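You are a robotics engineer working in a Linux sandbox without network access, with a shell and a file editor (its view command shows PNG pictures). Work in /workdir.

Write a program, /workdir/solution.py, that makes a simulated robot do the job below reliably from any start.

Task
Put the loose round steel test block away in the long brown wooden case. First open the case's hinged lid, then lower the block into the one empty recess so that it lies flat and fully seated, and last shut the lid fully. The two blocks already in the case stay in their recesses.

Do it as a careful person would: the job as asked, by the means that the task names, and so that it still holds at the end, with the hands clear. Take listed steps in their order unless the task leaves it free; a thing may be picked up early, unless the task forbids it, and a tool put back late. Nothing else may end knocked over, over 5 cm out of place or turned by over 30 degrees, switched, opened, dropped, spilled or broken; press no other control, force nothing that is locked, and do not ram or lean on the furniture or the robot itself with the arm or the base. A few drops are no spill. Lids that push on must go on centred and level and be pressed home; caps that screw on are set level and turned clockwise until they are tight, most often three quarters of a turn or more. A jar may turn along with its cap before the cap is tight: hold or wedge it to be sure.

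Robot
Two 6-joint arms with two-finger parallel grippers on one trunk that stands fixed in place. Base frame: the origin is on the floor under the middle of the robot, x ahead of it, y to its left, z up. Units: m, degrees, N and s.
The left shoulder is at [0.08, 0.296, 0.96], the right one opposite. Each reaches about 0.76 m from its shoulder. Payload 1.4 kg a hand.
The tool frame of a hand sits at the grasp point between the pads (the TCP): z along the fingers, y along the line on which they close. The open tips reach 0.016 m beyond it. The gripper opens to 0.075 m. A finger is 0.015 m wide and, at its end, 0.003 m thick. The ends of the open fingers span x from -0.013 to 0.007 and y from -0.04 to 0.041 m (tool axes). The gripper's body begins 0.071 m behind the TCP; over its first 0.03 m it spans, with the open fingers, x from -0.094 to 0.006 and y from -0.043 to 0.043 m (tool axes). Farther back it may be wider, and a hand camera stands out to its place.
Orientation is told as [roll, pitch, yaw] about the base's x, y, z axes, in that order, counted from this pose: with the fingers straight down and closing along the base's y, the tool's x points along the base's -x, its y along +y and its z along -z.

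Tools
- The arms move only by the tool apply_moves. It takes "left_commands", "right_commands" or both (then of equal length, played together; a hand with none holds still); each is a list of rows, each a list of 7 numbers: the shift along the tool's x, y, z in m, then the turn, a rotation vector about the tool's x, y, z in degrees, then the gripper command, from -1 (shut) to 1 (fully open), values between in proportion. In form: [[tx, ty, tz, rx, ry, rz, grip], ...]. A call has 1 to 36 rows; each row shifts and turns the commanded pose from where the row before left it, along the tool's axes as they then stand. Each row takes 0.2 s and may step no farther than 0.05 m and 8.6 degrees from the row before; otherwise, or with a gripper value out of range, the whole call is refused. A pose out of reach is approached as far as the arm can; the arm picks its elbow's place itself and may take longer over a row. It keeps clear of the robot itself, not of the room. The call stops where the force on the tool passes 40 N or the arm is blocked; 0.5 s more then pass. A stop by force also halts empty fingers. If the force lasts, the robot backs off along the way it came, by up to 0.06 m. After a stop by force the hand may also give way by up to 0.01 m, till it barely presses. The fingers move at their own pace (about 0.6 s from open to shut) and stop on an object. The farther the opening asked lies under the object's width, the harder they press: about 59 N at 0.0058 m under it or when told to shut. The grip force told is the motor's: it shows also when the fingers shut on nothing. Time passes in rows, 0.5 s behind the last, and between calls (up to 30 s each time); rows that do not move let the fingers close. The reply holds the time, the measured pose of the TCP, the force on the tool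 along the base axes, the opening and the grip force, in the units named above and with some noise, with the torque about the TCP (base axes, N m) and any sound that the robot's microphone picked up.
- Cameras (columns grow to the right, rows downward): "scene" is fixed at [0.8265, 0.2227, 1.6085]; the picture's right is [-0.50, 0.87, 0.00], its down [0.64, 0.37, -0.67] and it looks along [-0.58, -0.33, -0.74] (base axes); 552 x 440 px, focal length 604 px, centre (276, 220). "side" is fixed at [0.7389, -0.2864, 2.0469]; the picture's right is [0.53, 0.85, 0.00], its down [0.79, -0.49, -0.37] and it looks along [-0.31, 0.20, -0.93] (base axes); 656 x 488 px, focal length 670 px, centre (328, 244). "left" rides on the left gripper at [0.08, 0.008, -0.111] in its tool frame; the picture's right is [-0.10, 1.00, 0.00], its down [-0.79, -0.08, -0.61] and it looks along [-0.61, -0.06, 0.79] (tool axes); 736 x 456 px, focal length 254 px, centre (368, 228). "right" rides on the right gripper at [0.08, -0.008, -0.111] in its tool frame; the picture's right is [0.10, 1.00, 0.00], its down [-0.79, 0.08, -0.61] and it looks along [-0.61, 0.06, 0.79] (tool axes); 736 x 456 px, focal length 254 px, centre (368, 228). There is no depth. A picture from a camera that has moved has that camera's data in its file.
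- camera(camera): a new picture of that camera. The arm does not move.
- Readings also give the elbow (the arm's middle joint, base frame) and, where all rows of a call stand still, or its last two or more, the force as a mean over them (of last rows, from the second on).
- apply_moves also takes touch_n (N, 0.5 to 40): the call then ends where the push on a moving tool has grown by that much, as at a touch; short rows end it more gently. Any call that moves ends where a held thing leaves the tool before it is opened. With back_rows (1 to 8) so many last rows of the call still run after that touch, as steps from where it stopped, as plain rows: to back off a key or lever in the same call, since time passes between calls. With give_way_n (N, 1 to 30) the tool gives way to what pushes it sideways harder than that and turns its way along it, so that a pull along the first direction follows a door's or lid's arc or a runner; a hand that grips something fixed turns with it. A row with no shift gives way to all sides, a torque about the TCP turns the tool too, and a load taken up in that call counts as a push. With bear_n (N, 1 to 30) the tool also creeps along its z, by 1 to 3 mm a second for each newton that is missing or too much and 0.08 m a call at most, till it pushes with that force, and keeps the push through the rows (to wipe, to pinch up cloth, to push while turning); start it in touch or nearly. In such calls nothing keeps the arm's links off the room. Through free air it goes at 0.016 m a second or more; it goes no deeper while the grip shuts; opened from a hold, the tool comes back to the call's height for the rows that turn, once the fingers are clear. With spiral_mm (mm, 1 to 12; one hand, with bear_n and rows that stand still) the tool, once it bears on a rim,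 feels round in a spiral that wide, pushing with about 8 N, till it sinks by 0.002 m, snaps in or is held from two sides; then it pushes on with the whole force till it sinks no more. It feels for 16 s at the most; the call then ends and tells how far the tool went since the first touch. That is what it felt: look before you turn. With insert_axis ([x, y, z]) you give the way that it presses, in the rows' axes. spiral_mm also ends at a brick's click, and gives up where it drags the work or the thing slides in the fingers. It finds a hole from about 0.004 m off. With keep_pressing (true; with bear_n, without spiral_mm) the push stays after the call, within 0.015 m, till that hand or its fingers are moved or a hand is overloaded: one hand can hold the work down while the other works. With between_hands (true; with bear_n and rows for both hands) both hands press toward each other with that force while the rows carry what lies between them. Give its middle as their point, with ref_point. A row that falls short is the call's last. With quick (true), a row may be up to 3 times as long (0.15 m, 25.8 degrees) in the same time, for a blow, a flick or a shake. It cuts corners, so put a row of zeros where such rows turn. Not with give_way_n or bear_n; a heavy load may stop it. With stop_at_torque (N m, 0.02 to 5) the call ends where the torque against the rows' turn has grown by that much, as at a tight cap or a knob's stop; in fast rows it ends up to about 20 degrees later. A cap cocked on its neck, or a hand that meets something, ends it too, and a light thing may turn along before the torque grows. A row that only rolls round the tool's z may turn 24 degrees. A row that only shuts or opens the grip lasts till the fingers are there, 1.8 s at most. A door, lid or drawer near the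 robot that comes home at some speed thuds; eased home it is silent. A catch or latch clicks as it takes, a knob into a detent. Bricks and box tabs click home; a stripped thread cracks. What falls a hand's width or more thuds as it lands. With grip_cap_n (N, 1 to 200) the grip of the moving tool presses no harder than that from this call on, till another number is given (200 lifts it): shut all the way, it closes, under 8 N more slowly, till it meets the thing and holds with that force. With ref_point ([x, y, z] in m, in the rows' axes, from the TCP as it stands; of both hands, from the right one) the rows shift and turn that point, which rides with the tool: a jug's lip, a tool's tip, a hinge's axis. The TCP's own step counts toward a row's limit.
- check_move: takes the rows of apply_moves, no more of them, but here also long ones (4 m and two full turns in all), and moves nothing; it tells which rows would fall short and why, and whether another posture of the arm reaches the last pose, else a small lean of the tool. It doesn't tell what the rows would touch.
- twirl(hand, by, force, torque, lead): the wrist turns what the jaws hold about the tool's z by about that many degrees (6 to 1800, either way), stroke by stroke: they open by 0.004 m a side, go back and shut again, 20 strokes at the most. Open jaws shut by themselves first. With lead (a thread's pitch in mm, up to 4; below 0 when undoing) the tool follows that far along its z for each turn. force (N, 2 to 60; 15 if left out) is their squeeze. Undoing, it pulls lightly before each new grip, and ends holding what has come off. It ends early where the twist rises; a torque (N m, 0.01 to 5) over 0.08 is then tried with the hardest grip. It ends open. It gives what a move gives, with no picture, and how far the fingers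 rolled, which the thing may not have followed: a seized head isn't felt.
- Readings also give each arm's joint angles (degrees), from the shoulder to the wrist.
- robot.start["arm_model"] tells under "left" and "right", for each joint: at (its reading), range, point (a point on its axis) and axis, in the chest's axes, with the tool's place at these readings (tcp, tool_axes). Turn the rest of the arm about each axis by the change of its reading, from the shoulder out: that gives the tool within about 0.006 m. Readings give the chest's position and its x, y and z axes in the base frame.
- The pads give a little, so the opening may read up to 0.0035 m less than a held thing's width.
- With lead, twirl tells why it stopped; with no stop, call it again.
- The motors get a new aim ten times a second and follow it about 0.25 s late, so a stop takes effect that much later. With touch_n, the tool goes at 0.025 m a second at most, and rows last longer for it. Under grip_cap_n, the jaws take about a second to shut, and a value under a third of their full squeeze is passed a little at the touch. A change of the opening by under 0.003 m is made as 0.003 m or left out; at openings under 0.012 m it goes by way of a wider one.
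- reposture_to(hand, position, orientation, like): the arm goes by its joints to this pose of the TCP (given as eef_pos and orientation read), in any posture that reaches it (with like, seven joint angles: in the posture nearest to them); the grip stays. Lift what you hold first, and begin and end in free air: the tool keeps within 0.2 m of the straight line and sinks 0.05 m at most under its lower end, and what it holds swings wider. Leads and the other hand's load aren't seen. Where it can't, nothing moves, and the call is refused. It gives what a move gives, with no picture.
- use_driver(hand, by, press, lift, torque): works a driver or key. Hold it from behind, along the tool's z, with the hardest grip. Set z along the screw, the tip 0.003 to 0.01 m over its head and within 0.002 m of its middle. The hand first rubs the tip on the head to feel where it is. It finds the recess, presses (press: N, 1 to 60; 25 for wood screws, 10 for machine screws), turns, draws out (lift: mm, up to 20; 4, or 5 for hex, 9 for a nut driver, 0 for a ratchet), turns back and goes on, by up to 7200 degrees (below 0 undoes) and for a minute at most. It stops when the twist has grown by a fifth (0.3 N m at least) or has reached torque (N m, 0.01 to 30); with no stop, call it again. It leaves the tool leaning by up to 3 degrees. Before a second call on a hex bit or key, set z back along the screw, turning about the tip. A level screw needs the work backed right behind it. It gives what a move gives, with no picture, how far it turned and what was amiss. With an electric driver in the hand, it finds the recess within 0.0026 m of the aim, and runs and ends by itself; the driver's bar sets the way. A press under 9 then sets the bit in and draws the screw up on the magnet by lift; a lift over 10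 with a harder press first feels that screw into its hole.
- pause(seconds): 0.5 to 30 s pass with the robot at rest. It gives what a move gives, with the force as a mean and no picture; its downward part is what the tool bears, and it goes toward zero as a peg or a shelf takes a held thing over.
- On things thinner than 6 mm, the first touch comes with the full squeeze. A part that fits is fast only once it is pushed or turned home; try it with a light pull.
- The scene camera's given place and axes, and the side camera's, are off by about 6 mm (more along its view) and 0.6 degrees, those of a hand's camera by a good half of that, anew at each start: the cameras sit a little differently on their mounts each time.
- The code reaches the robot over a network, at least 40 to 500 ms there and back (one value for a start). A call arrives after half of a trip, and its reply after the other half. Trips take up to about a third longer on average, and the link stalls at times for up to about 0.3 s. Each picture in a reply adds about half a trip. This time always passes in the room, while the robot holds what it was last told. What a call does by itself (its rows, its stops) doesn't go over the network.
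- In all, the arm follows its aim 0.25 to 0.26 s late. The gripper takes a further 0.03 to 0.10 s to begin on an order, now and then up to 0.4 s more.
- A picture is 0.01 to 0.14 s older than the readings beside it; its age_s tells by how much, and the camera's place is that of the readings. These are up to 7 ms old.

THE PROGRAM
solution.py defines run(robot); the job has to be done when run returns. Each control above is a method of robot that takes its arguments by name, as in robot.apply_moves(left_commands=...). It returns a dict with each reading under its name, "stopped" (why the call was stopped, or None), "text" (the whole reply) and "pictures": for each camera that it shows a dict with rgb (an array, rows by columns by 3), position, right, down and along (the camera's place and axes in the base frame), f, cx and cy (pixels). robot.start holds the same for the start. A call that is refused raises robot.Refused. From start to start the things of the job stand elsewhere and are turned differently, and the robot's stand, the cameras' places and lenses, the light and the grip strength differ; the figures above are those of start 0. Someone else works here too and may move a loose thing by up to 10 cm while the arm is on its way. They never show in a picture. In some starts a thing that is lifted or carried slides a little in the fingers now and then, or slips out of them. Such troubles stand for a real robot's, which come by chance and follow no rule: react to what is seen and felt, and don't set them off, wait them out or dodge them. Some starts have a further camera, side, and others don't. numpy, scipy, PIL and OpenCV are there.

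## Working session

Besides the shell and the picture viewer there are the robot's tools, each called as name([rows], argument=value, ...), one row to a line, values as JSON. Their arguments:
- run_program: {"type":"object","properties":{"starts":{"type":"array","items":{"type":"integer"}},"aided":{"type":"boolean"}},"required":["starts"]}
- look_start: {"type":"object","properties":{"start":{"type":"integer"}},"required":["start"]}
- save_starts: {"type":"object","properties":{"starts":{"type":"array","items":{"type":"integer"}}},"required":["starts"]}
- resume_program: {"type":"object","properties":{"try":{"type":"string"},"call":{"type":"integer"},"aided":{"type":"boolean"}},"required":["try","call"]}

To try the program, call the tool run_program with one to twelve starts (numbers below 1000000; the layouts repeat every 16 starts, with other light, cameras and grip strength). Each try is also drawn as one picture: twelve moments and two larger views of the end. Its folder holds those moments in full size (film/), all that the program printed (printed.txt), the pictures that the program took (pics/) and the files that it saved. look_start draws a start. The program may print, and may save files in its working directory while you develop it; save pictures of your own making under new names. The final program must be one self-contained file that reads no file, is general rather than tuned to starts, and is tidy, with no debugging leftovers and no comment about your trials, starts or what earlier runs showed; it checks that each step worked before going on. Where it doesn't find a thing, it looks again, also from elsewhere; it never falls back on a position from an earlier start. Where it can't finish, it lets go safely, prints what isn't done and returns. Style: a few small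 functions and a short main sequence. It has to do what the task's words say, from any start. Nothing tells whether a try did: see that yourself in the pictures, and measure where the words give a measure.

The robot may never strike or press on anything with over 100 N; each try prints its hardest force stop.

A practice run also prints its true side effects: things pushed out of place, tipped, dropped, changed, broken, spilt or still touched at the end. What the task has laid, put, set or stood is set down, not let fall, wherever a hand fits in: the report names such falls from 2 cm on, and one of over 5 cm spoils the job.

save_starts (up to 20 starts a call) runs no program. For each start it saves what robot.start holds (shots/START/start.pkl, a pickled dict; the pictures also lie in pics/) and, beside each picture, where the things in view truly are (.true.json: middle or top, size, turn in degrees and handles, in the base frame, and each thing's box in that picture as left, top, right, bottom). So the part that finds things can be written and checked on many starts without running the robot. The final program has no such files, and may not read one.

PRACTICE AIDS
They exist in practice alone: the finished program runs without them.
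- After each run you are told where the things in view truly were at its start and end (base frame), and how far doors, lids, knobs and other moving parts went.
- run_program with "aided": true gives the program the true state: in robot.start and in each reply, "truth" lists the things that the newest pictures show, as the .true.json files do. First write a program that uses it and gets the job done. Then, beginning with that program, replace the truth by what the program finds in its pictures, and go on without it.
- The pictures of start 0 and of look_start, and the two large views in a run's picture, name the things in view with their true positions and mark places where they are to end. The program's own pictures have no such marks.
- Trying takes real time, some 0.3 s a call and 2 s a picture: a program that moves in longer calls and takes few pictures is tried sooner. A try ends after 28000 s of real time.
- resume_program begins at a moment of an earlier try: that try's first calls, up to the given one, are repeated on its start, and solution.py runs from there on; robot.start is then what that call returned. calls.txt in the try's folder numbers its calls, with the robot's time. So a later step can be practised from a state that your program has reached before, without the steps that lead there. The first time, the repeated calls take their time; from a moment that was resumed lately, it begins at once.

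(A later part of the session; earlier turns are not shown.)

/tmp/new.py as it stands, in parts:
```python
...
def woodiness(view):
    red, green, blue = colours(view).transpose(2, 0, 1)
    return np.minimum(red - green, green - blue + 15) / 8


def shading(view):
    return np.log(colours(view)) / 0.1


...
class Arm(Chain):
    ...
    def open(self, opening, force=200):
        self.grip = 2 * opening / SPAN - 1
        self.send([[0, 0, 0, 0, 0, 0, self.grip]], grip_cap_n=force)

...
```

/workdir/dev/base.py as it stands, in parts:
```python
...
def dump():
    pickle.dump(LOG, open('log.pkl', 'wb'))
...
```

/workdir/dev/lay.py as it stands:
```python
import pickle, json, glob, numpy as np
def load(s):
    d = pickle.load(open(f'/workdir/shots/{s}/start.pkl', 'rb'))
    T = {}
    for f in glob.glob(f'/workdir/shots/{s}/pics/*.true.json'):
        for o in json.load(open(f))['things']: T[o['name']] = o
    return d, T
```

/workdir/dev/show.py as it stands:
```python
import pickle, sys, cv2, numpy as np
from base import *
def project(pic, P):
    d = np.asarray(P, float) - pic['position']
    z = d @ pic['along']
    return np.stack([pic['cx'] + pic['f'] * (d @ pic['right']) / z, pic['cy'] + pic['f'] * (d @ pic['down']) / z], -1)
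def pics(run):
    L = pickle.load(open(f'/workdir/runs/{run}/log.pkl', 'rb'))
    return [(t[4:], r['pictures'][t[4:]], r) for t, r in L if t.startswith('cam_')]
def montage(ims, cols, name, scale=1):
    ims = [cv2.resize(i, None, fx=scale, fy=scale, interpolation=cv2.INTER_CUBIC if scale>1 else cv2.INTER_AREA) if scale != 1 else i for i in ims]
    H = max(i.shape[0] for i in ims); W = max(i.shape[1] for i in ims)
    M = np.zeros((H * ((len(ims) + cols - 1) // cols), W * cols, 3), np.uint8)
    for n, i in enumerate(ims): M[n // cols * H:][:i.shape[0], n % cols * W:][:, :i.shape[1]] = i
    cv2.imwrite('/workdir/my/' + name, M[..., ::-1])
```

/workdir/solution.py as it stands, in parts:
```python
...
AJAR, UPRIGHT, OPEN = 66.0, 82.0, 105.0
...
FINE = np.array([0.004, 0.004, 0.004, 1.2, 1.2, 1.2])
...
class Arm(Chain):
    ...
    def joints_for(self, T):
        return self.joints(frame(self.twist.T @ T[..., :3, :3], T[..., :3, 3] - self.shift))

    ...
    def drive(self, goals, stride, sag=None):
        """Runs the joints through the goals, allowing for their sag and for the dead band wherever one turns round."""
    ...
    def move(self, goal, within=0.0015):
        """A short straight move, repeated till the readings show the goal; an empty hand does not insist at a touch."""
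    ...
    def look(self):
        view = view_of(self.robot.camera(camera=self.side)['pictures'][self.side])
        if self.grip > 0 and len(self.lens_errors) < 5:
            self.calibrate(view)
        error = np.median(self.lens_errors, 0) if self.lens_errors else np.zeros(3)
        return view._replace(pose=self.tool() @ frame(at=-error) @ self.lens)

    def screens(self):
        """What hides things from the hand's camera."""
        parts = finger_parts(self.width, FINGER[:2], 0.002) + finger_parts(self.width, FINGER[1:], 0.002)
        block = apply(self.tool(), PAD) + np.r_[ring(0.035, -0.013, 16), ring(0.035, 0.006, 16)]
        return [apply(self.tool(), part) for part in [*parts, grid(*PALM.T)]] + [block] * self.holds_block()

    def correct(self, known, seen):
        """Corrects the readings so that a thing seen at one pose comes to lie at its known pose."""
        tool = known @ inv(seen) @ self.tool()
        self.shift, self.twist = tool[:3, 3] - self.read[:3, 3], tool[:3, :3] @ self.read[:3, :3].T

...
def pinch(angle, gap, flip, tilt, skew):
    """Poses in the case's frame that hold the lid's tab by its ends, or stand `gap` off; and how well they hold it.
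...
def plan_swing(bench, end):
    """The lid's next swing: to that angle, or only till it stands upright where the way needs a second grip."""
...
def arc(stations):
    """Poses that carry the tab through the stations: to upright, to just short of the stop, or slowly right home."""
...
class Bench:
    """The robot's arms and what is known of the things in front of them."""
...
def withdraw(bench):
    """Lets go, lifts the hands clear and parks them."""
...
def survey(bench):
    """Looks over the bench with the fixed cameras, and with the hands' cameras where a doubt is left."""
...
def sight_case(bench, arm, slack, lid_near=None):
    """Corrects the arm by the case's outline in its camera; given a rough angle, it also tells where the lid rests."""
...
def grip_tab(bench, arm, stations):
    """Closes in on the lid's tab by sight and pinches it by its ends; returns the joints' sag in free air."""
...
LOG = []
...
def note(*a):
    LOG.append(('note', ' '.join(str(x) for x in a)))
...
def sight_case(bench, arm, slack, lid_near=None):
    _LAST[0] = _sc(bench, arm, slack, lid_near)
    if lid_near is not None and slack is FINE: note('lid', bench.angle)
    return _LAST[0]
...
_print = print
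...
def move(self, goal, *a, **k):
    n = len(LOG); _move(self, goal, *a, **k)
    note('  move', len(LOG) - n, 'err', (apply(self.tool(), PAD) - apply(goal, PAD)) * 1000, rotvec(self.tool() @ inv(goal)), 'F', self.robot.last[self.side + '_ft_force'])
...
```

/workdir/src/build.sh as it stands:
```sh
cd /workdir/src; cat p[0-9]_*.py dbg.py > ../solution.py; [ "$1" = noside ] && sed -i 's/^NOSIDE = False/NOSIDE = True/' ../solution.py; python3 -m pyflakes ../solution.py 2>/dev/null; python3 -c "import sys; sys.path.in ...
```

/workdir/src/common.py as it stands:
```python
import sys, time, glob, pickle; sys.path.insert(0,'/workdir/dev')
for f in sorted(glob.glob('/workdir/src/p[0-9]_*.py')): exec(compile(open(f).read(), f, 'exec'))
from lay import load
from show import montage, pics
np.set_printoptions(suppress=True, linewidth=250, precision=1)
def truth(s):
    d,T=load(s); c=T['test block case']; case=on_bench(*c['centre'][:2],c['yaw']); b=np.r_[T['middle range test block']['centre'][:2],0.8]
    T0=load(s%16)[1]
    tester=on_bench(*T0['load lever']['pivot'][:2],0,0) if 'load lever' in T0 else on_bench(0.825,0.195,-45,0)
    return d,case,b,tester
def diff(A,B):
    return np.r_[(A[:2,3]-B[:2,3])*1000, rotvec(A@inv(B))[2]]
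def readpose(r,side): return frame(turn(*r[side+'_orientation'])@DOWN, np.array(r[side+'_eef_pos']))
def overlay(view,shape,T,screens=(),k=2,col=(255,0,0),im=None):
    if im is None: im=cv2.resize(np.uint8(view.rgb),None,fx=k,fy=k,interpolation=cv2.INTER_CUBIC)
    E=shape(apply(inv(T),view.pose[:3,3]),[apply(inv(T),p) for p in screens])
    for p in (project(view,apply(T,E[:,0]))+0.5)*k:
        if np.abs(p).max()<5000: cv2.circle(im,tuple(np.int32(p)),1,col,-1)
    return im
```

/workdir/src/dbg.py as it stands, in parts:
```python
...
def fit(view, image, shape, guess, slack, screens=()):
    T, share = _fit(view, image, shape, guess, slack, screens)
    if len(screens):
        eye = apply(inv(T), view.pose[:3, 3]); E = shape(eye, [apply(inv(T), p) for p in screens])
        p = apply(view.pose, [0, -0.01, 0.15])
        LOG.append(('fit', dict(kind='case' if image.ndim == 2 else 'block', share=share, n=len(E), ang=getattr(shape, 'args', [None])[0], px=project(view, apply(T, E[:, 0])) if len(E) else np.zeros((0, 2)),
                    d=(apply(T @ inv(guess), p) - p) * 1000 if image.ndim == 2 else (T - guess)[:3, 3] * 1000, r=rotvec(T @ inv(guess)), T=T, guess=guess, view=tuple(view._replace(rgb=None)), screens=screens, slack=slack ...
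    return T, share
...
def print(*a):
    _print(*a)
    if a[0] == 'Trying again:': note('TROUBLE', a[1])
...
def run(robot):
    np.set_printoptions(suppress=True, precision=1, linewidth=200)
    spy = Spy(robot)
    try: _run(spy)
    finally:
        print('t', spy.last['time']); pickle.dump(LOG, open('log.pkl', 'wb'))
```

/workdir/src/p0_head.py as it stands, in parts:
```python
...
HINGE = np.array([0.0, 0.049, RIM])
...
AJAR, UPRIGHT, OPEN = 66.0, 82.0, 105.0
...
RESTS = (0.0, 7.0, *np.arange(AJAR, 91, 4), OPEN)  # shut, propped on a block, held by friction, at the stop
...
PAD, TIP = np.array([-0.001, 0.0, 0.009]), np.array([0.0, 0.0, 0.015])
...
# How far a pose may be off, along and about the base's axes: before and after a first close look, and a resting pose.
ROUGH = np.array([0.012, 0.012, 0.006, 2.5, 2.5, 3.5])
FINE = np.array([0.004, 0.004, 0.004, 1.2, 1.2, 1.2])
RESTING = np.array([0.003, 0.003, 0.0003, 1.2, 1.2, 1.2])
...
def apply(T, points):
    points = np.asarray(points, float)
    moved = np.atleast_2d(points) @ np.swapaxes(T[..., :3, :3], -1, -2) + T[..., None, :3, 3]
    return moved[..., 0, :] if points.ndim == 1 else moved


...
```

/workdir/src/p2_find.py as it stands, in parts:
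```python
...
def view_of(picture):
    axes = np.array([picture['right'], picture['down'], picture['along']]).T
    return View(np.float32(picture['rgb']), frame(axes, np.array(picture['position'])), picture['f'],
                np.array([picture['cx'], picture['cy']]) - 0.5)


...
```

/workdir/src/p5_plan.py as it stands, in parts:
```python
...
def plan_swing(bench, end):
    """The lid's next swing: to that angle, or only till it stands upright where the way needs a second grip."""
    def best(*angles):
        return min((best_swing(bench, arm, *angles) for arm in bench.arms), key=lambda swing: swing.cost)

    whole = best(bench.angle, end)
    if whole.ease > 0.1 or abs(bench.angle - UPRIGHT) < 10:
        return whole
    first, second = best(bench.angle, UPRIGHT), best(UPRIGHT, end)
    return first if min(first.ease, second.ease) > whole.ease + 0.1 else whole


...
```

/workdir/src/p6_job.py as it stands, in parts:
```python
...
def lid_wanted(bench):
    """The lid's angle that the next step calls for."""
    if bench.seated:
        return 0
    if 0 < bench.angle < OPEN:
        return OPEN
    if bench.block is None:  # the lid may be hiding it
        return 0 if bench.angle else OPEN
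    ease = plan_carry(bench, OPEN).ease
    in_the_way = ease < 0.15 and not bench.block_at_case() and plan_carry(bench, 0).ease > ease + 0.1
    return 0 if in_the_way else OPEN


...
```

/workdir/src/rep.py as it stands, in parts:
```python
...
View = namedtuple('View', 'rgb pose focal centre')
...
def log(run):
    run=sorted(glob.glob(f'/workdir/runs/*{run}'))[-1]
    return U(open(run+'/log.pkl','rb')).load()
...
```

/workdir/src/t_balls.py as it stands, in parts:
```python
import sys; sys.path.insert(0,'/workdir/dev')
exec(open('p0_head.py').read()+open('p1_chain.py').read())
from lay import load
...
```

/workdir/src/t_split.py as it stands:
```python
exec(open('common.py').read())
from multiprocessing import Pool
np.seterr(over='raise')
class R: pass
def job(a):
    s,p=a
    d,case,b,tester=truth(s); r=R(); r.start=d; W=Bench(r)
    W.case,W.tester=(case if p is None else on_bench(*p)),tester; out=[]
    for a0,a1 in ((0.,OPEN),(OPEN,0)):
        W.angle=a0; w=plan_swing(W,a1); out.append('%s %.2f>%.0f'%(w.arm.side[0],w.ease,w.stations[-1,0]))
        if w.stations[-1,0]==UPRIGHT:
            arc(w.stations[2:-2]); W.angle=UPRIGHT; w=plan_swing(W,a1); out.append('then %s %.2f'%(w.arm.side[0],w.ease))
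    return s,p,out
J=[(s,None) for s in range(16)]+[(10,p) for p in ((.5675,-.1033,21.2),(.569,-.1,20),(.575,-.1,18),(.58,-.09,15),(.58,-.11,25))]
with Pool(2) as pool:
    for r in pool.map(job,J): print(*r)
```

```bash
cd /workdir/src; cat > t_refit.py <<'E'
exec(open('common.py').read())
import rep, os
from multiprocessing import Pool
cv2.setNumThreads(1)
SL={'old':ROUGH,'new':np.array([0.012,0.012,0.009,3,3,3.5])}
def job(run):
    L=rep.log(run.split('/')[-1]); n=-1; F={}; rgb={}
    for k,r in L:
        if k.startswith('cam_'): n+=1; rgb[n]=r['pictures'][k[4:]]['rgb']
        if k=='fit' and 'slack' in r and r['slack'][0]>0.01: F.setdefault((n,r['kind']),[]).append(r)
    out=[]
    for (n,kind),rs in F.items():
        r=max(rs,key=lambda r:r['share']); view=View(np.float32(rgb[n]),*r['view'][1:]); res={}
        image=woodiness(view) if kind=='case' else shading(view)
        angs=[r['ang']] if len(rs)==1 else ([0.,7.] if r['ang']<10 else [66.,74.,82.,90.,105.] if r['ang']>100 else RESTS[2:])
        for name,slack in SL.items():
            res[name]=[(a,*fit(view,image,partial(case_outline,a) if kind=='case' else block_outline,r['guess'],slack,r['screens'])) for a in angs]
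        out.append((run.split('/')[-1],n,kind,r['ang'],r['share'],r['T'],apply(view.pose,[0,-.01,.15]),res))
    return out
runs=[r for r in sorted(glob.glob('/workdir/runs/0[2-4]*')) if os.path.exists(r+'/log.pkl') and int(r.split('/')[-1][:3])>=28]
with Pool(2) as p: A=sum(p.map(job,runs,1),[])
pickle.dump(A,open('/workdir/my/refit.pkl','wb')); print(len(runs),len(A))
E
time timeout 570 python3 t_refit.py
```

```text
real	9m30.014s
user	0m0.607s
sys	0m0.110s
```

```bash
cd /workdir/src; pkill -f t_refit.py; nproc; sed -i 's/>=28\]/>=33]/' t_refit.py; ls -d ../runs/03[3-9]*/log.pkl ../runs/04*/log.pkl | wc -l; OMP_NUM_THREADS=1 OPENBLAS_NUM_THREADS=1 python3 t_refit.py
```

```text
2
52
Still running in the background as job /tmp/bash_jobs.1000/fdbd9c734ded (pid 13634).
```

```bash
cd /workdir/src; cat /tmp/bash_jobs.1000/fdbd9c734ded/stdout | tail -1; cat > t_refit2.py <<'E'
exec(open('common.py').read())
A=pickle.load(open('/workdir/my/refit.pkl','rb'))
for kind in ('case','block'):
    D=[];
    for run,n,k,ang,share,T,p,res in A:
        if k!=kind: continue
        def pick(fs): return max(fs,key=lambda f:f[2]+(0.06*(f[0] in (0,105)) if len(fs)>1 else 0))
        o,w=pick(res['old']),pick(res['new'])
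        d=1000*norm(apply(w[1]@inv(o[1]),p)-p) if kind=='case' else 1000*norm((w[1]-o[1])[:3,3])
        D.append((o[2],w[2],d))
        if (abs(o[2]-w[2])>0.1 or o[0]!=w[0] or d>3) : print(run[:3],run[9:],n,kind,'log',ang,'%.2f'%share,'old',o[0],'%.2f'%o[2],'new',w[0],'%.2f'%w[2],'d %.1f'%d)
    D=np.array(D); print(kind,len(D),'mean share %.3f %.3f'%tuple(D[:,:2].mean(0)),'d pct',np.percentile(D[:,2],[50,90,99]))
E
python3 t_refit2.py
```

```text
52 487
034 648 98 case log 7.0 0.81 old 7.0 0.69 new 7.0 0.80 d 9.9
034 648 106 case log 7.0 0.77 old 7.0 0.65 new 7.0 0.76 d 8.5
034 648 113 case log 7.0 0.80 old 7.0 0.67 new 7.0 0.80 d 10.4
034 648 121 case log 7.0 0.78 old 7.0 0.77 new 7.0 0.77 d 9.9
034 648 129 case log 7.0 0.67 old 7.0 0.67 new 7.0 0.80 d 9.3
039 613 34 case log 74.0 0.64 old 70.0 0.66 new 74.0 0.67 d 9.7
039 618 47 case log 78.0 0.91 old 78.0 0.90 new 82.0 0.91 d 10.2
039 709 22 case log 105.0 0.98 old 90.0 0.63 new 105.0 0.98 d 13.5
040 10 10 case log 86.0 0.90 old 86.0 0.90 new 90.0 0.90 d 8.2
040 618 10 case log 78.0 0.91 old 78.0 0.91 new 74.0 0.91 d 9.0
040 666 10 case log 82.0 0.89 old 82.0 0.89 new 86.0 0.92 d 7.3
043 708 26 case log 7.0 0.52 old 0.0 0.52 new 0.0 0.50 d 18.3
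043 708 37 case log 7.0 0.53 old 0.0 0.52 new 0.0 0.50 d 4.8
043 708 46 case log 7.0 0.51 old 0.0 0.53 new 0.0 0.55 d 4.1
043 708 55 case log 7.0 0.52 old 0.0 0.52 new 0.0 0.50 d 5.1
043 709 66 case log 105.0 0.85 old 90.0 0.56 new 105.0 0.84 d 11.6
043 730 52 case log 86.0 0.94 old 86.0 0.94 new 90.0 0.92 d 8.5
043 734 22 case log 105.0 0.82 old 105.0 0.82 new 105.0 0.85 d 5.2
044 720 36 case log 105.0 0.71 old 105.0 0.70 new 105.0 0.71 d 3.2
045 709 40 case log 90.0 0.56 old 90.0 0.56 new 105.0 0.83 d 11.1
045 709 43 case log 105.0 0.62 old 105.0 0.64 new 105.0 0.62 d 3.3
case 437 mean share 0.845 0.848 d pct [ 0.1  0.6 10.3]
034 646 10 block log None 0.49 old None 0.54 new None 0.62 d 23.0
034 646 58 block log None 0.74 old None 0.80 new None 0.80 d 7.7
034 646 64 block log None 0.75 old None 0.77 new None 0.83 d 3.9
034 648 17 block log None 0.82 old None 0.81 new None 0.83 d 20.2
034 648 23 block log None 0.83 old None 0.84 new None 0.83 d 17.3
034 648 51 block log None 0.45 old None 0.44 new None 0.43 d 3.8
036 669 10 block log None 0.86 old None 0.79 new None 0.86 d 3.5
040 3 16 block log None 0.80 old None 0.80 new None 0.97 d 15.1
040 3 19 block log None 0.57 old None 0.78 new None 0.99 d 16.5
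block 50 mean share 0.906 0.921 d pct [ 0.1  8.4 21.6]
```

```bash
cd /workdir/src; python3 - <<'E'
def sub(f,a,b):
    s=open(f).read(); assert s.count(a)==1,(f,a,s.count(a)); open(f,'w').write(s.replace(a,b))
sub('p0_head.py',"ROUGH = np.array([0.012, 0.012, 0.006, 2.5, 2.5, 3.5])","ROUGH = np.array([0.012, 0.012, 0.009, 3.0, 3.0, 3.5])")
sub('p0_head.py',"FINE = np.array([0.004, 0.004, 0.004, 1.2, 1.2, 1.2])","FINE = np.array([0.004, 0.004, 0.005, 1.2, 1.2, 1.2])")
E
cat > t_slip3.py <<'E'
exec(open('common.py').read())
import rep,re
def polar(case,tool):
    x,y,z=apply(inv(case)@tool,TIP)-HINGE
    return np.array([1000*x,1000*np.hypot(y,z)-104.2,np.degrees(np.arctan2(z,-y))-3.3])
for run in sys.argv[1:]:
    L=rep.log(run); print(run); cur=None; lens=None
    for i,(k,r) in enumerate(L):
        if k=='note' and r.startswith('force'): cur=dict(f=r[6:],fits=[],moves=[])
        if cur is None: continue
        if k=='note' and r.startswith('plan_swing'): side=r.split()[1]
        if k=='apply_moves' and r['args'].get('grip_cap_n',200)<100: cur['grip']=r; cur['pre']=cur['fits'][-1]; cur['fits']=[]; cur['moves']=[]; continue
        if k=='fit': cur['fits'].append(r)
        if k=='note' and r.startswith('  move') and 'grip' not in cur: cur['err']=r
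        if k=='apply_moves' and 'grip' in cur and not cur['fits']: cur['moves'].append(r)
        if k=='note' and r.startswith('lid') and 'grip' in cur:
            pre=cur['pre']; case=pre['guess']; post=max(cur['fits'],key=lambda f:f['share']); ms=cur['moves'][:-1]
            cam=[x for kk,x in L[:i] if kk=='cam_'+side][-1]
            mount=inv(readpose(cam['reading'],side))@view_of(cam['pictures'][side]).pose
            tool=post['view'][1]@inv(mount); true=case@inv(post['T'])@tool
            slip=any(m['stopped'] for m in ms); F=np.array(ms[-1][side+'_ft_force'])
            print(' ',cur['f'][:6].ljust(6),'SLIP' if slip else 'ok  ','w%.1f'%(cur['grip'][side+'_grip_width']*1000),'believed',polar(case,tool),'seen',polar(case,true),'%.2f'%post['share'],'lid',post['ang'])
            cur=None
E
python3 t_slip3.py 045_start725 043_start725 045_start724
```

```text
045_start725
  9 105. ok   w28.8 believed [ 0.9  1.1 94.8] seen [ 0.1 -3.3 94.3] 0.84 lid 105.0
  9 0    SLIP w30.0 believed [-1.9  7.5 23.1] seen [ 2.6 12.3 27.2] 0.91 lid 0.0
  6 105. ok   w30.0 believed [ 2.   2.  96.5] seen [-0.8 -3.7 97.4] 0.85 lid 105.0
  6 0    SLIP w30.0 believed [ 0.2  1.6 30.2] seen [ 4.7  5.7 33.6] 0.88 lid 0.0
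  14 105 ok   w29.4 believed [ 1.   2.1 94.3] seen [-0.5 -3.7 94.9] 0.84 lid 105.0
  14 0   SLIP w29.8 believed [-2.  11.  18.1] seen [ 2.2 13.7 22.6] 0.90 lid 0.0
  6 105. SLIP w29.6 believed [-2.6  0.6 86.3] seen [-5.6 -4.9 86.3] 0.75 lid 105.0
  6 0    SLIP w29.8 believed [-1.8  5.3 31.9] seen [ 2.9  9.7 35.9] 0.88 lid 0.0
  14 105 SLIP w29.6 believed [-0.8 -0.7 86.8] seen [-4.4 -6.  86.4] 0.74 lid 105.0
  14 0   SLIP w29.8 believed [-0.6  7.9 13.7] seen [ 0.6 12.  18.2] 0.87 lid 0.0
  9 105. SLIP w29.6 believed [-1.7  0.5 85.2] seen [-4.6 -5.7 85.8] 0.74 lid 105.0
  9 0    SLIP w29.8 believed [ 0.2  8.  21.3] seen [ 1.5 12.5 24.9] 0.91 lid 0.0
043_start725
  40 105 ok   w28.4 believed [ 0.7  0.7 93.9] seen [ 0.1 -2.9 92.8] 0.83 lid 105.0
  40 0   SLIP w29.4 believed [ 1.   8.  33.9] seen [ 4.4  6.7 39.6] 0.92 lid 0.0
  24 105 ok   w29.6 believed [-0.8  3.5 94.6] seen [-3.1 -3.5 95.9] 0.85 lid 105.0
  24 0   SLIP w29.4 believed [ 0.6  3.1 43.9] seen [-2.1  8.6 46.4] 0.89 lid 0.0
  14 105 ok   w29.6 believed [ 1.6  5.6 95.4] seen [-2.8 -2.4 96. ] 0.87 lid 105.0
  14 0   ok   w29.6 believed [ 0.7  8.9 -2.4] seen [-0.5  8.9  1.7] 0.84 lid 0.0
  24 105 ok   w29.6 believed [ 1.1  2.3 95.1] seen [-2.6 -5.7 95.7] 0.83 lid 105.0
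  24 0   ok   w29.6 believed [-0.3  6.2 -1.9] seen [-0.6  8.5  1.6] 0.81 lid 0.0
  14 105 ok   w29.8 believed [-0.8  3.5 95.2] seen [-3.1 -3.3 96. ] 0.86 lid 105.0
  14 0   ok   w29.6 believed [-0.4  7.8 -2.3] seen [0.6 8.9 2.6] 0.84 lid 0.0
  40 105 ok   w29.4 believed [ 1.8  5.2 94. ] seen [-2.1 -2.8 94.3] 0.84 lid 105.0
  40 0   ok   w29.4 believed [-1.2  9.  -1.9] seen [-2.4  9.   3. ] 0.86 lid 0.0
045_start724
  6 105. SLIP w29.9 believed [ 5.5 -2.6 49.5] seen [ 8.  -3.4 49.6] 0.94 lid 0.0
  14 105 ok   w29.7 believed [  2.    3.1 103.5] seen [  6.5  -0.5 103.3] 0.73 lid 105.0
  14 0   SLIP w29.7 believed [ 7.1 -4.4  5.8] seen [ 4.5 -6.1  7.8] 0.98 lid 0.0
  9 105. ok   w29.8 believed [  1.2   3.  102.5] seen [  7.6   0.7 102.1] 0.80 lid 105.0
  9 0    ok   w29.9 believed [13.3 -4.7 -1.7] seen [11.1 -6.5  0.2] 0.90 lid 0.0
  14 105 ok   w29.6 believed [  1.9   2.5 102.6] seen [  8.1  -0.1 102.2] 0.78 lid 105.0
  14 0   SLIP w29.7 believed [ 3.8 -4.  39.1] seen [-2.  -5.1 40.9] 0.93 lid 0.0
  9 105. ok   w29.6 believed [  1.7   4.9 102.9] seen [  7.9   2.6 101.7] 0.84 lid 105.0
  9 0    SLIP w29.5 believed [ 4.9  0.1 95.8] seen [ 5.1  1.3 96. ] 0.79 lid 105.0
  6 0    SLIP w29.6 believed [ 3.9 -2.2 95.5] seen [ 2.7 -2.3 95.8] 0.70 lid 105.0
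```

```bash
cd /workdir/src; cat > hook10.py <<'E'

MODE = ['A']
def polar(bench, arm):
    x, y, z = apply(inv(bench.case) @ arm.tool(), TIP) - HINGE
    return np.array([1000 * x, 1000 * np.hypot(y, z) - 104.2, np.degrees(np.arctan2(z, -y)) - 3.3])
def stages(stations):
    angles = stations[:, 0]
    if angles[-1] == UPRIGHT:
        steps = np.linspace(angles[0], UPRIGHT, int(np.ptp(angles) / 4) + 1)[1:]
    elif angles[-1] == OPEN:
        steps = np.r_[angles[0] + 4:90:4.5, 90:100]
    else:
        steps = np.r_[angles[0] - 4:14:-4.5, min(angles[0], 14):4:-1, 4:-4:-0.4]
    poses = arc(stations)
    return [poses] if MODE[0] == 'A' else np.split(poses, np.flatnonzero(np.diff((steps + 6) // 18)) + 1)
END = [None]
def swing_lid(bench, end):
    _, ease, arm, stations = plan_swing(bench, end)
    sag = grip_tab(bench, arm, stations)
    try:
        for i, stage in enumerate(stages(stations[2:-2])):
            if i:
                sag = np.clip(arm.sag(), sag - 0.6, sag + 0.6); before = polar(bench, arm)
                view = arm.look()
                seen, share = fit(view, woodiness(view), partial(case_outline, before[2]), bench.case, FINE, arm.screens())
                keep = arm.shift, arm.twist
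                arm.correct(bench.case, seen)
                note('stage', before, polar(bench, arm), round(share, 2), sag)
                if share < 0.6 or MODE[0] == 'B': arm.shift, arm.twist = keep
            arm.drive(arm.joints_for(bench.case @ stage), 0.012, sag)
    finally:
        arm.open(0.045); before = polar(bench, arm)
        sight_case(bench, arm, FINE, before[2] + 3.3)
        END[0] = polar(bench, arm); note('stage end', before, END[0])
    for station in stations[-2:]:
        arm.move(bench.case @ pinch(*station)[0], within=0.01)
def _run(robot):
    bench = Bench(robot); out = []
    for mode in ORDER:
        for end in (OPEN, 0):
            try:
                withdraw(bench); bench.seated = True; survey(bench)
                if bench.angle == end: continue
                MODE[0] = mode; n = len(LOG); note('force', mode, end); END[0] = np.zeros(3)
                for a in bench.arms: a.mishaps = 0
                swing_lid(bench, end); res = 'ok'
            except Trouble as t:
                res = 'SLIP' if 'left the tool' in str(t) else str(t)[:22]
            thud = any(k == 'apply_moves' and 'thud' in r['text'] for k, r in LOG[n:])
            out.append(f"{mode}:{res}{'~'*thud}>{bench.angle:.0f}[{END[0][0]:.0f},{END[0][1]:.0f}]")
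    withdraw(bench); _print(' '.join(out))
ORDER = 'BCBCBC'
E
sh build.sh; cat hook10.py >> ../solution.py; python3 -c "import sys; sys.path.insert(0,'/workdir'); import solution"
```

```text
(no output)
```

run_program(starts=[724,725,730,709])

```text
start 724: the program ran to its end; ended at 804 s after 360 calls; force stops 0; side effects: none; picture: runs/046_start724/film.png
truly, at the start (base frame, m): block case lid middle [0.582, 0.173, 0.828], turned to -0.0 degrees (shut 0.0, open 105.0); middle range test block middle [0.358, 0.079, 0.806], turned 68.0 degrees; block case top [0.582, 0.173, 0.807], turned -70.0 degrees; load lever middle [0.466, 0.311, 0.942], turned to -0.0 degrees (shut 0.0, open 60.0); handwheel middle [0.424, 0.45, 1.009], turned to -0.0 degrees (shut -1350.0, open 1560.0); anvil middle [0.428, 0.45, 1.129], slid to -0.0 (shut -0.03, open 0.035); magnifying glass middle [0.67, -0.169, 0.809], turned 5.0 degrees; test block case middle [0.582, 0.173, 0.808], turned -70.0 degrees
truly, at the end (base frame, m): block case lid middle [0.581, 0.176, 0.828], turned to -0.0 degrees (shut 0.0, open 105.0); middle range test block middle [0.358, 0.079, 0.806], turned 68.0 degrees; block case top [0.582, 0.176, 0.807], turned -70.0 degrees; handwheel middle [0.424, 0.45, 1.009], turned to -0.0 degrees (shut -1350.0, open 1560.0); load lever middle [0.466, 0.311, 0.942], turned to -0.0 degrees (shut 0.0, open 60.0); anvil middle [0.428, 0.45, 1.129], slid to -0.0 (shut -0.03, open 0.035); low range test block middle [0.556, 0.246, 0.813], turned -70.0 degrees; test block case middle [0.582, 0.176, 0.808], turned -70.0 degrees
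truly, parts that move: block case lid turns from 0 (shut) to 105 (open) degrees: -0 at the start, -0 to 105 on the way, -0 at the end; load lever turns from 0 (shut) to 60 (open) degrees: -0 at the start, -0 to -0 on the way, -0 at the end; handwheel turns from -1350 (shut) to 1560 (open) degrees: -0 at the start, -0 to -0 on the way, -0 at the end; anvil slides from -30 (shut) to 35 (open) mm: -0 at the start, -0 to -0 on the way, -0 at the end; spare wall switch turns from 0 (shut) to 10 (open) degrees: -0 at the start, -0 to -0 on the way, -0 at the end
B:ok>105[13,-1] B:ok~>0[-5,0] C:ok>105[2,4] C:SLIP>105[-4,-3] B:ok~>0[-7,1] C:ok>105[1,2] C:SLIP>78[-5,-3] B:ok>105[2,2] B:ok>0[-4,-0] C:ok>105[3,3] C:ok>0[0,0]
t 804.2

start 725: the program ran to its end; ended at 844 s after 353 calls; force stops 0; side effects: none; picture: runs/046_start725/film.png
truly, at the start (base frame, m): block case lid middle [0.631, 0.015, 0.828], turned to -0.0 degrees (shut 0.0, open 105.0); middle range test block middle [0.441, -0.043, 0.806], turned 119.0 degrees; block case top [0.631, 0.015, 0.807], turned -143.0 degrees; load lever middle [0.516, 0.211, 0.942], turned to -0.0 degrees (shut 0.0, open 60.0); handwheel middle [0.474, 0.35, 1.009], turned to -0.0 degrees (shut -1350.0, open 1560.0); anvil middle [0.478, 0.35, 1.129], slid to -0.0 (shut -0.03, open 0.035); test block case middle [0.631, 0.015, 0.808], turned -143.0 degrees
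truly, at the end (base frame, m): block case lid middle [0.615, 0.025, 0.828], turned to -0.0 degrees (shut 0.0, open 105.0); middle range test block middle [0.441, -0.043, 0.806], turned 119.0 degrees; block case top [0.616, 0.025, 0.807], turned -144.0 degrees; handwheel middle [0.474, 0.35, 1.009], turned to -0.0 degrees (shut -1350.0, open 1560.0); anvil middle [0.478, 0.35, 1.129], slid to -0.0 (shut -0.03, open 0.035); load lever middle [0.516, 0.211, 0.942], turned to -0.0 degrees (shut 0.0, open 60.0)
truly, parts that move: block case lid turns from 0 (shut) to 105 (open) degrees: -0 at the start, -0 to 105 on the way, -0 at the end; load lever turns from 0 (shut) to 60 (open) degrees: -0 at the start, -0 to -0 on the way, -0 at the end; handwheel turns from -1350 (shut) to 1560 (open) degrees: -0 at the start, -0 to -0 on the way, -0 at the end; anvil slides from -30 (shut) to 35 (open) mm: -0 at the start, -0 to -0 on the way, -0 at the end
B:SLIP>105[3,-2] B:SLIP~>0[1,4] C:ok>105[1,-0] C:SLIP~>0[8,7] B:ok>105[-1,-0] B:SLIP~>0[3,8] C:ok>105[0,3] C:SLIP~>0[7,1] B:SLIP>66[-8,3] B:the lid does not stand>70[0,0] C:ok>105[-2,1] C:ok~>0[0,1]
t 843.4

start 730: the program ran to its end; ended at 673 s after 295 calls; force stops 0; side effects: none; picture: runs/046_start730/film.png
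truly, at the start (base frame, m): block case lid middle [0.553, -0.11, 0.828], turned to -0.0 degrees (shut 0.0, open 105.0); middle range test block middle [0.454, 0.065, 0.806], turned -63.0 degrees; block case top [0.553, -0.11, 0.807], turned 25.0 degrees; load lever middle [0.516, 0.211, 0.942], turned to -0.0 degrees (shut 0.0, open 60.0); handwheel middle [0.475, 0.35, 1.009], turned to -0.0 degrees (shut -1350.0, open 1560.0); test block case middle [0.553, -0.11, 0.808], turned 25.0 degrees; anvil middle [0.478, 0.35, 1.129], slid to -0.0 (shut -0.03, open 0.035)
truly, at the end (base frame, m): block case lid middle [0.566, -0.097, 0.828], turned to -0.0 degrees (shut 0.0, open 105.0); middle range test block middle [0.454, 0.065, 0.806], turned -63.0 degrees; block case top [0.566, -0.096, 0.807], turned 23.0 degrees; handwheel middle [0.475, 0.35, 1.009], turned to -0.0 degrees (shut -1350.0, open 1560.0); anvil middle [0.478, 0.35, 1.129], slid to -0.0 (shut -0.03, open 0.035); load lever middle [0.516, 0.211, 0.942], turned to -0.0 degrees (shut 0.0, open 60.0); low range test block middle [0.495, -0.129, 0.813], turned 24.0 degrees
truly, parts that move: block case lid turns from 0 (shut) to 105 (open) degrees: -0 at the start, -0 to 90.9 on the way, -0 at the end; load lever turns from 0 (shut) to 60 (open) degrees: -0 at the start, -0 to -0 on the way, -0 at the end; handwheel turns from -1350 (shut) to 1560 (open) degrees: -0 at the start, -0 to -0 on the way, -0 at the end; anvil slides from -30 (shut) to 35 (open) mm: -0 at the start, -0 to -0 on the way, -0 at the end
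B:SLIP>86[-8,8] B:ok>0[5,6] C:SLIP>74[-6,9] C:SLIP~>0[-15,5] B:SLIP>70[-9,1] B:the fingers missed the~>70[0,0] C:the fingers missed the>0[0,0] B:SLIP~>0[-4,-0] C:SLIP>78[-6,7] C:SLIP~>105[-12,-12]
t 672.5

start 709: the program ran to its end; ended at 882 s after 386 calls; force stops 0; side effects: none; picture: runs/046_start709/film.png
truly, at the start (base frame, m): block case lid middle [0.631, 0.015, 0.828], turned to -0.0 degrees (shut 0.0, open 105.0); middle range test block middle [0.441, -0.043, 0.806], turned 119.0 degrees; block case top [0.631, 0.015, 0.807], turned -143.0 degrees; load lever middle [0.516, 0.211, 0.942], turned to -0.0 degrees (shut 0.0, open 60.0); handwheel middle [0.475, 0.35, 1.009], turned to -0.0 degrees (shut -1350.0, open 1560.0); anvil middle [0.478, 0.35, 1.129], slid to -0.0 (shut -0.03, open 0.035); diamond indenter middle [0.478, 0.35, 1.256], slid to -0.0 (shut 0.0, open 0.005); test block case middle [0.631, 0.015, 0.808], turned -143.0 degrees; load dial middle [0.5, 0.222, 1.41], turned to 60.0 degrees (shut -60.0, open 60.0)
truly, at the end (base frame, m): block case lid middle [0.611, 0.036, 0.828], turned to -0.0 degrees (shut 0.0, open 105.0); middle range test block middle [0.441, -0.043, 0.806], turned 119.0 degrees; block case top [0.611, 0.036, 0.807], turned -147.0 degrees; handwheel middle [0.475, 0.35, 1.009], turned to -0.0 degrees (shut -1350.0, open 1560.0); anvil middle [0.478, 0.35, 1.129], slid to -0.0 (shut -0.03, open 0.035); load lever middle [0.516, 0.211, 0.942], turned to -0.0 degrees (shut 0.0, open 60.0); diamond indenter middle [0.478, 0.35, 1.256], slid to -0.0 (shut 0.0, open 0.005)
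truly, parts that move: block case lid turns from 0 (shut) to 105 (open) degrees: -0 at the start, -0 to 105 on the way, -0 at the end; load lever turns from 0 (shut) to 60 (open) degrees: -0 at the start, -0 to -0 on the way, -0 at the end; handwheel turns from -1350 (shut) to 1560 (open) degrees: -0 at the start, -0 to -0 on the way, -0 at the end; anvil slides from -30 (shut) to 35 (open) mm: -0 at the start, -0 to -0 on the way, -0 at the end; diamond indenter slides from 0 (shut) to 5 (open) mm: -0 at the start, -0 to -0 on the way, -0 at the end; load dial turns from -60 (shut) to 60 (open) degrees: 60 at the start, 60 to 60 on the way, 60 at the end
B:ok>105[-1,1] B:SLIP~>0[3,-3] C:ok>105[-1,1] C:ok>0[-2,0] B:ok>105[-0,-7] B:ok>0[-3,0] C:ok>105[0,-0] C:SLIP~>0[9,4] B:SLIP>66[-13,3] B:the fingers missed the>66[0,0] C:ok>105[1,-1] C:SLIP~>0[14,-2]
t 882.2
```

```bash
cd /workdir/src; for s in 725 730; do python3 rep.py 046_start$s q | grep -E "^(stage|force)|!!" | awk '/^force/{n++} n>=2 && n<=4' | cut -c1-118 | sed 's/stopped in//; s/; the commanded.*//'; echo; done
```

```text
force B 0
stage [-0.8  1.9 88. ] [-0.2  3.9 88.8] 0.8 [ 0.1  0.3 -1.9  1.1 -0.7  0.4]
stage [-1.4 -0.2 70.1] [ 0.8  3.5 71.9] 0.68 [ 0.1 -0.2 -1.3  0.5 -0.6  0.8]
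stage [ 0.3 -4.8 49.3] [ 1.3  1.7 51.6] 0.68 [ 0.  -0.3 -1.9  1.1 -1.   0.4]
stage [ 2.1 -2.  35.7] [ 7.4 -6.2 40.8] 0.6 [-0.   0.1 -2.4  1.7 -0.4 -0.2]
   !! 143.3  row 6 (left hand): the held thing left the tool
stage end [ 1.1  2.  32.1] [ 1.4  4.  38. ]
force C 105.0
stage [ 0.1 -0.   5.9] [-1.9  0.6  6.1] 0.64 [ 0.2  0.  -0.7  0.3  0.2  0. ]
stage [-2.  -0.9 22.5] [-1.2  0.7 23.1] 0.62 [ 0.3 -0.5 -0.4  0.4 -0.3 -0.2]
stage [-2.6  0.6 42.9] [-3.2 -1.5 42.8] 0.64 [ 0.3 -0.  -1.   1.  -0.9  0.4]
stage [-0.9 -0.4 61.7] [-0.  -0.7 61.3] 0.67 [ 0.5  0.  -1.   0.5 -1.1  0.7]
stage [ 2.   3.2 81.9] [ 0.2  0.2 81.7] 0.75 [ 0.4 -0.2 -0.4 -0.1 -0.5  0.4]
stage end [ 1.1  1.4 98.6] [ 0.7 -0.2 98.3]
force C 0
stage [-2.5  0.7 87.7] [-0.1  2.1 88.6] 0.8 [ 0.1 -0.1 -1.9  1.1 -0.6 -0.1]
stage [-1.1 -0.  70. ] [ 0.2  1.4 71.5] 0.68 [ 0.  -0.3 -1.6  1.  -1.1  0. ]
stage [-0.2 -2.  51.3] [-0.1  0.9 51.8] 0.67 [ 0.1 -0.8 -1.   0.4 -0.8  0.6]
stage [-1.   0.2 33.1] [ 0.2  1.2 34. ] 0.67 [ 0.1 -0.5 -1.6  1.  -1.4  0. ]
stage [ 2.3 -0.4 13.9] [ 0.4  2.9 14.4] 0.52 [ 0.3 -0.5 -1.1  0.6 -0.8 -0.1]
   !! 296.8  row 17 (left hand): the held thing left the tool
stage end [9.8 3.2 0.9] [8.2 7.1 1.8]

force B 0
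stage [ 0.1  3.9 68.2] [ 1.3 -0.1 69. ] 0.69 [-0.2  0.8 -1.1 -0.1 -0.  -0.2]
stage [ 0.5  4.5 46.6] [ 1.8 -1.6 42.6] 0.83 [ 0.4  1.4 -1.7  0.5 -0.2 -0.4]
stage [ 0.4  3.7 28.2] [ 1.7 -0.9 26.2] 0.63 [ 0.9  1.2 -2.   1.  -0.6 -0.3]
stage [-0.   4.4  8.6] [-0.6 -0.7  5.4] 0.73 [ 1.2  0.6 -1.4  0.6 -0.9  0.3]
stage end [ 5.4  9.  -0.1] [ 5.   6.4 -2.5]
force C 105.0
stage [-1.   1.6  3.1] [-1.2  2.3  2.6] 0.64 [ 0.6  0.6 -2.   1.5 -0.3 -0.3]
stage [-0.9  0.8 24.3] [-2.  -0.  23.4] 0.71 [ 0.7 -0.  -1.4  0.9 -0.4  0. ]
stage [-2.4 -1.1 43.3] [ 1.6  0.7 41.4] 0.82 [ 0.4  0.2 -1.8  0.6 -0.8  0.1]
stage [ 1.1 -1.5 61.7] [ 0.8  2.1 59.9] 0.82 [ 0.3  0.1 -1.6  0.7 -0.3  0.3]
   !! 226.1  row 6 (right hand): the held thing left the tool
stage end [-5.3  3.  74.1] [-5.6  9.4 74.5]
force C 0
stage [-0.1  4.3 68.1] [ 0.3  2.6 67.5] 0.82 [ 0.1  0.8 -1.1  0.6 -0.1  0.2]
stage [ 1.4  5.8 49.7] [ 1.2 -0.4 48.4] 0.8 [ 0.3  1.3 -1.4  1.2 -0.7 -0.1]
stage [ 2.   2.5 29.4] [ 1.3 -1.7 27.6] 0.6 [ 0.7  0.9 -1.5  1.8 -1.3 -0.2]
stage [ 2.3  4.8 11.1] [ 0.6 -0.4  9.6] 0.62 [ 1.   0.9 -1.1  1.9 -1.3  0.2]
   !! 303.6  row 19 (right hand): the held thing left the tool
stage end [-11.1   8.6  -3.5] [-14.8   5.   -1.1]
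```

```bash
cd /workdir/src; python3 - <<'E'
def sub(f,a,b):
    s=open(f).read(); assert s.count(a)==1,(f,a,s.count(a)); open(f,'w').write(s.replace(a,b))
sub('p5_plan.py',"    if whole.ease > 0.1 or abs","    if whole.ease > 0.7 or abs")
sub('p5_plan.py',"or only till it stands upright where the way needs a second grip.","or only till it stands upright where two grips do better than one.")
sub('p6_job.py',"    if 0 < bench.angle < OPEN:\n","    if 0 < bench.angle < AJAR:\n")
E
python3 t_split.py | grep -E "^(1|2|5|10|11) "; sh build.sh
```

```text
1 None ['r 0.85>105', 'r 0.85>0']
2 None ['r 0.99>105', 'r 0.99>0']
5 None ['l 0.33>105', 'l 0.33>0']
10 None ['r 0.77>82', 'then l 1.26', 'l 1.26>82', 'then r 0.77']
11 None ['l 0.97>105', 'l 0.97>0']
10 (0.5675, -0.1033, 21.2) ['r 0.68>82', 'then l 1.26', 'l 1.26>82', 'then r 0.68']
10 (0.569, -0.1, 20) ['r 0.63>82', 'then l 1.20', 'l 1.20>82', 'then r 0.63']
10 (0.575, -0.1, 18) ['r 0.57>82', 'then l 1.20', 'l 1.20>82', 'then r 0.57']
10 (0.58, -0.09, 15) ['l -0.48>105', 'l -0.48>0']
10 (0.58, -0.11, 25) ['r 0.49>105', 'r 0.49>0']
```

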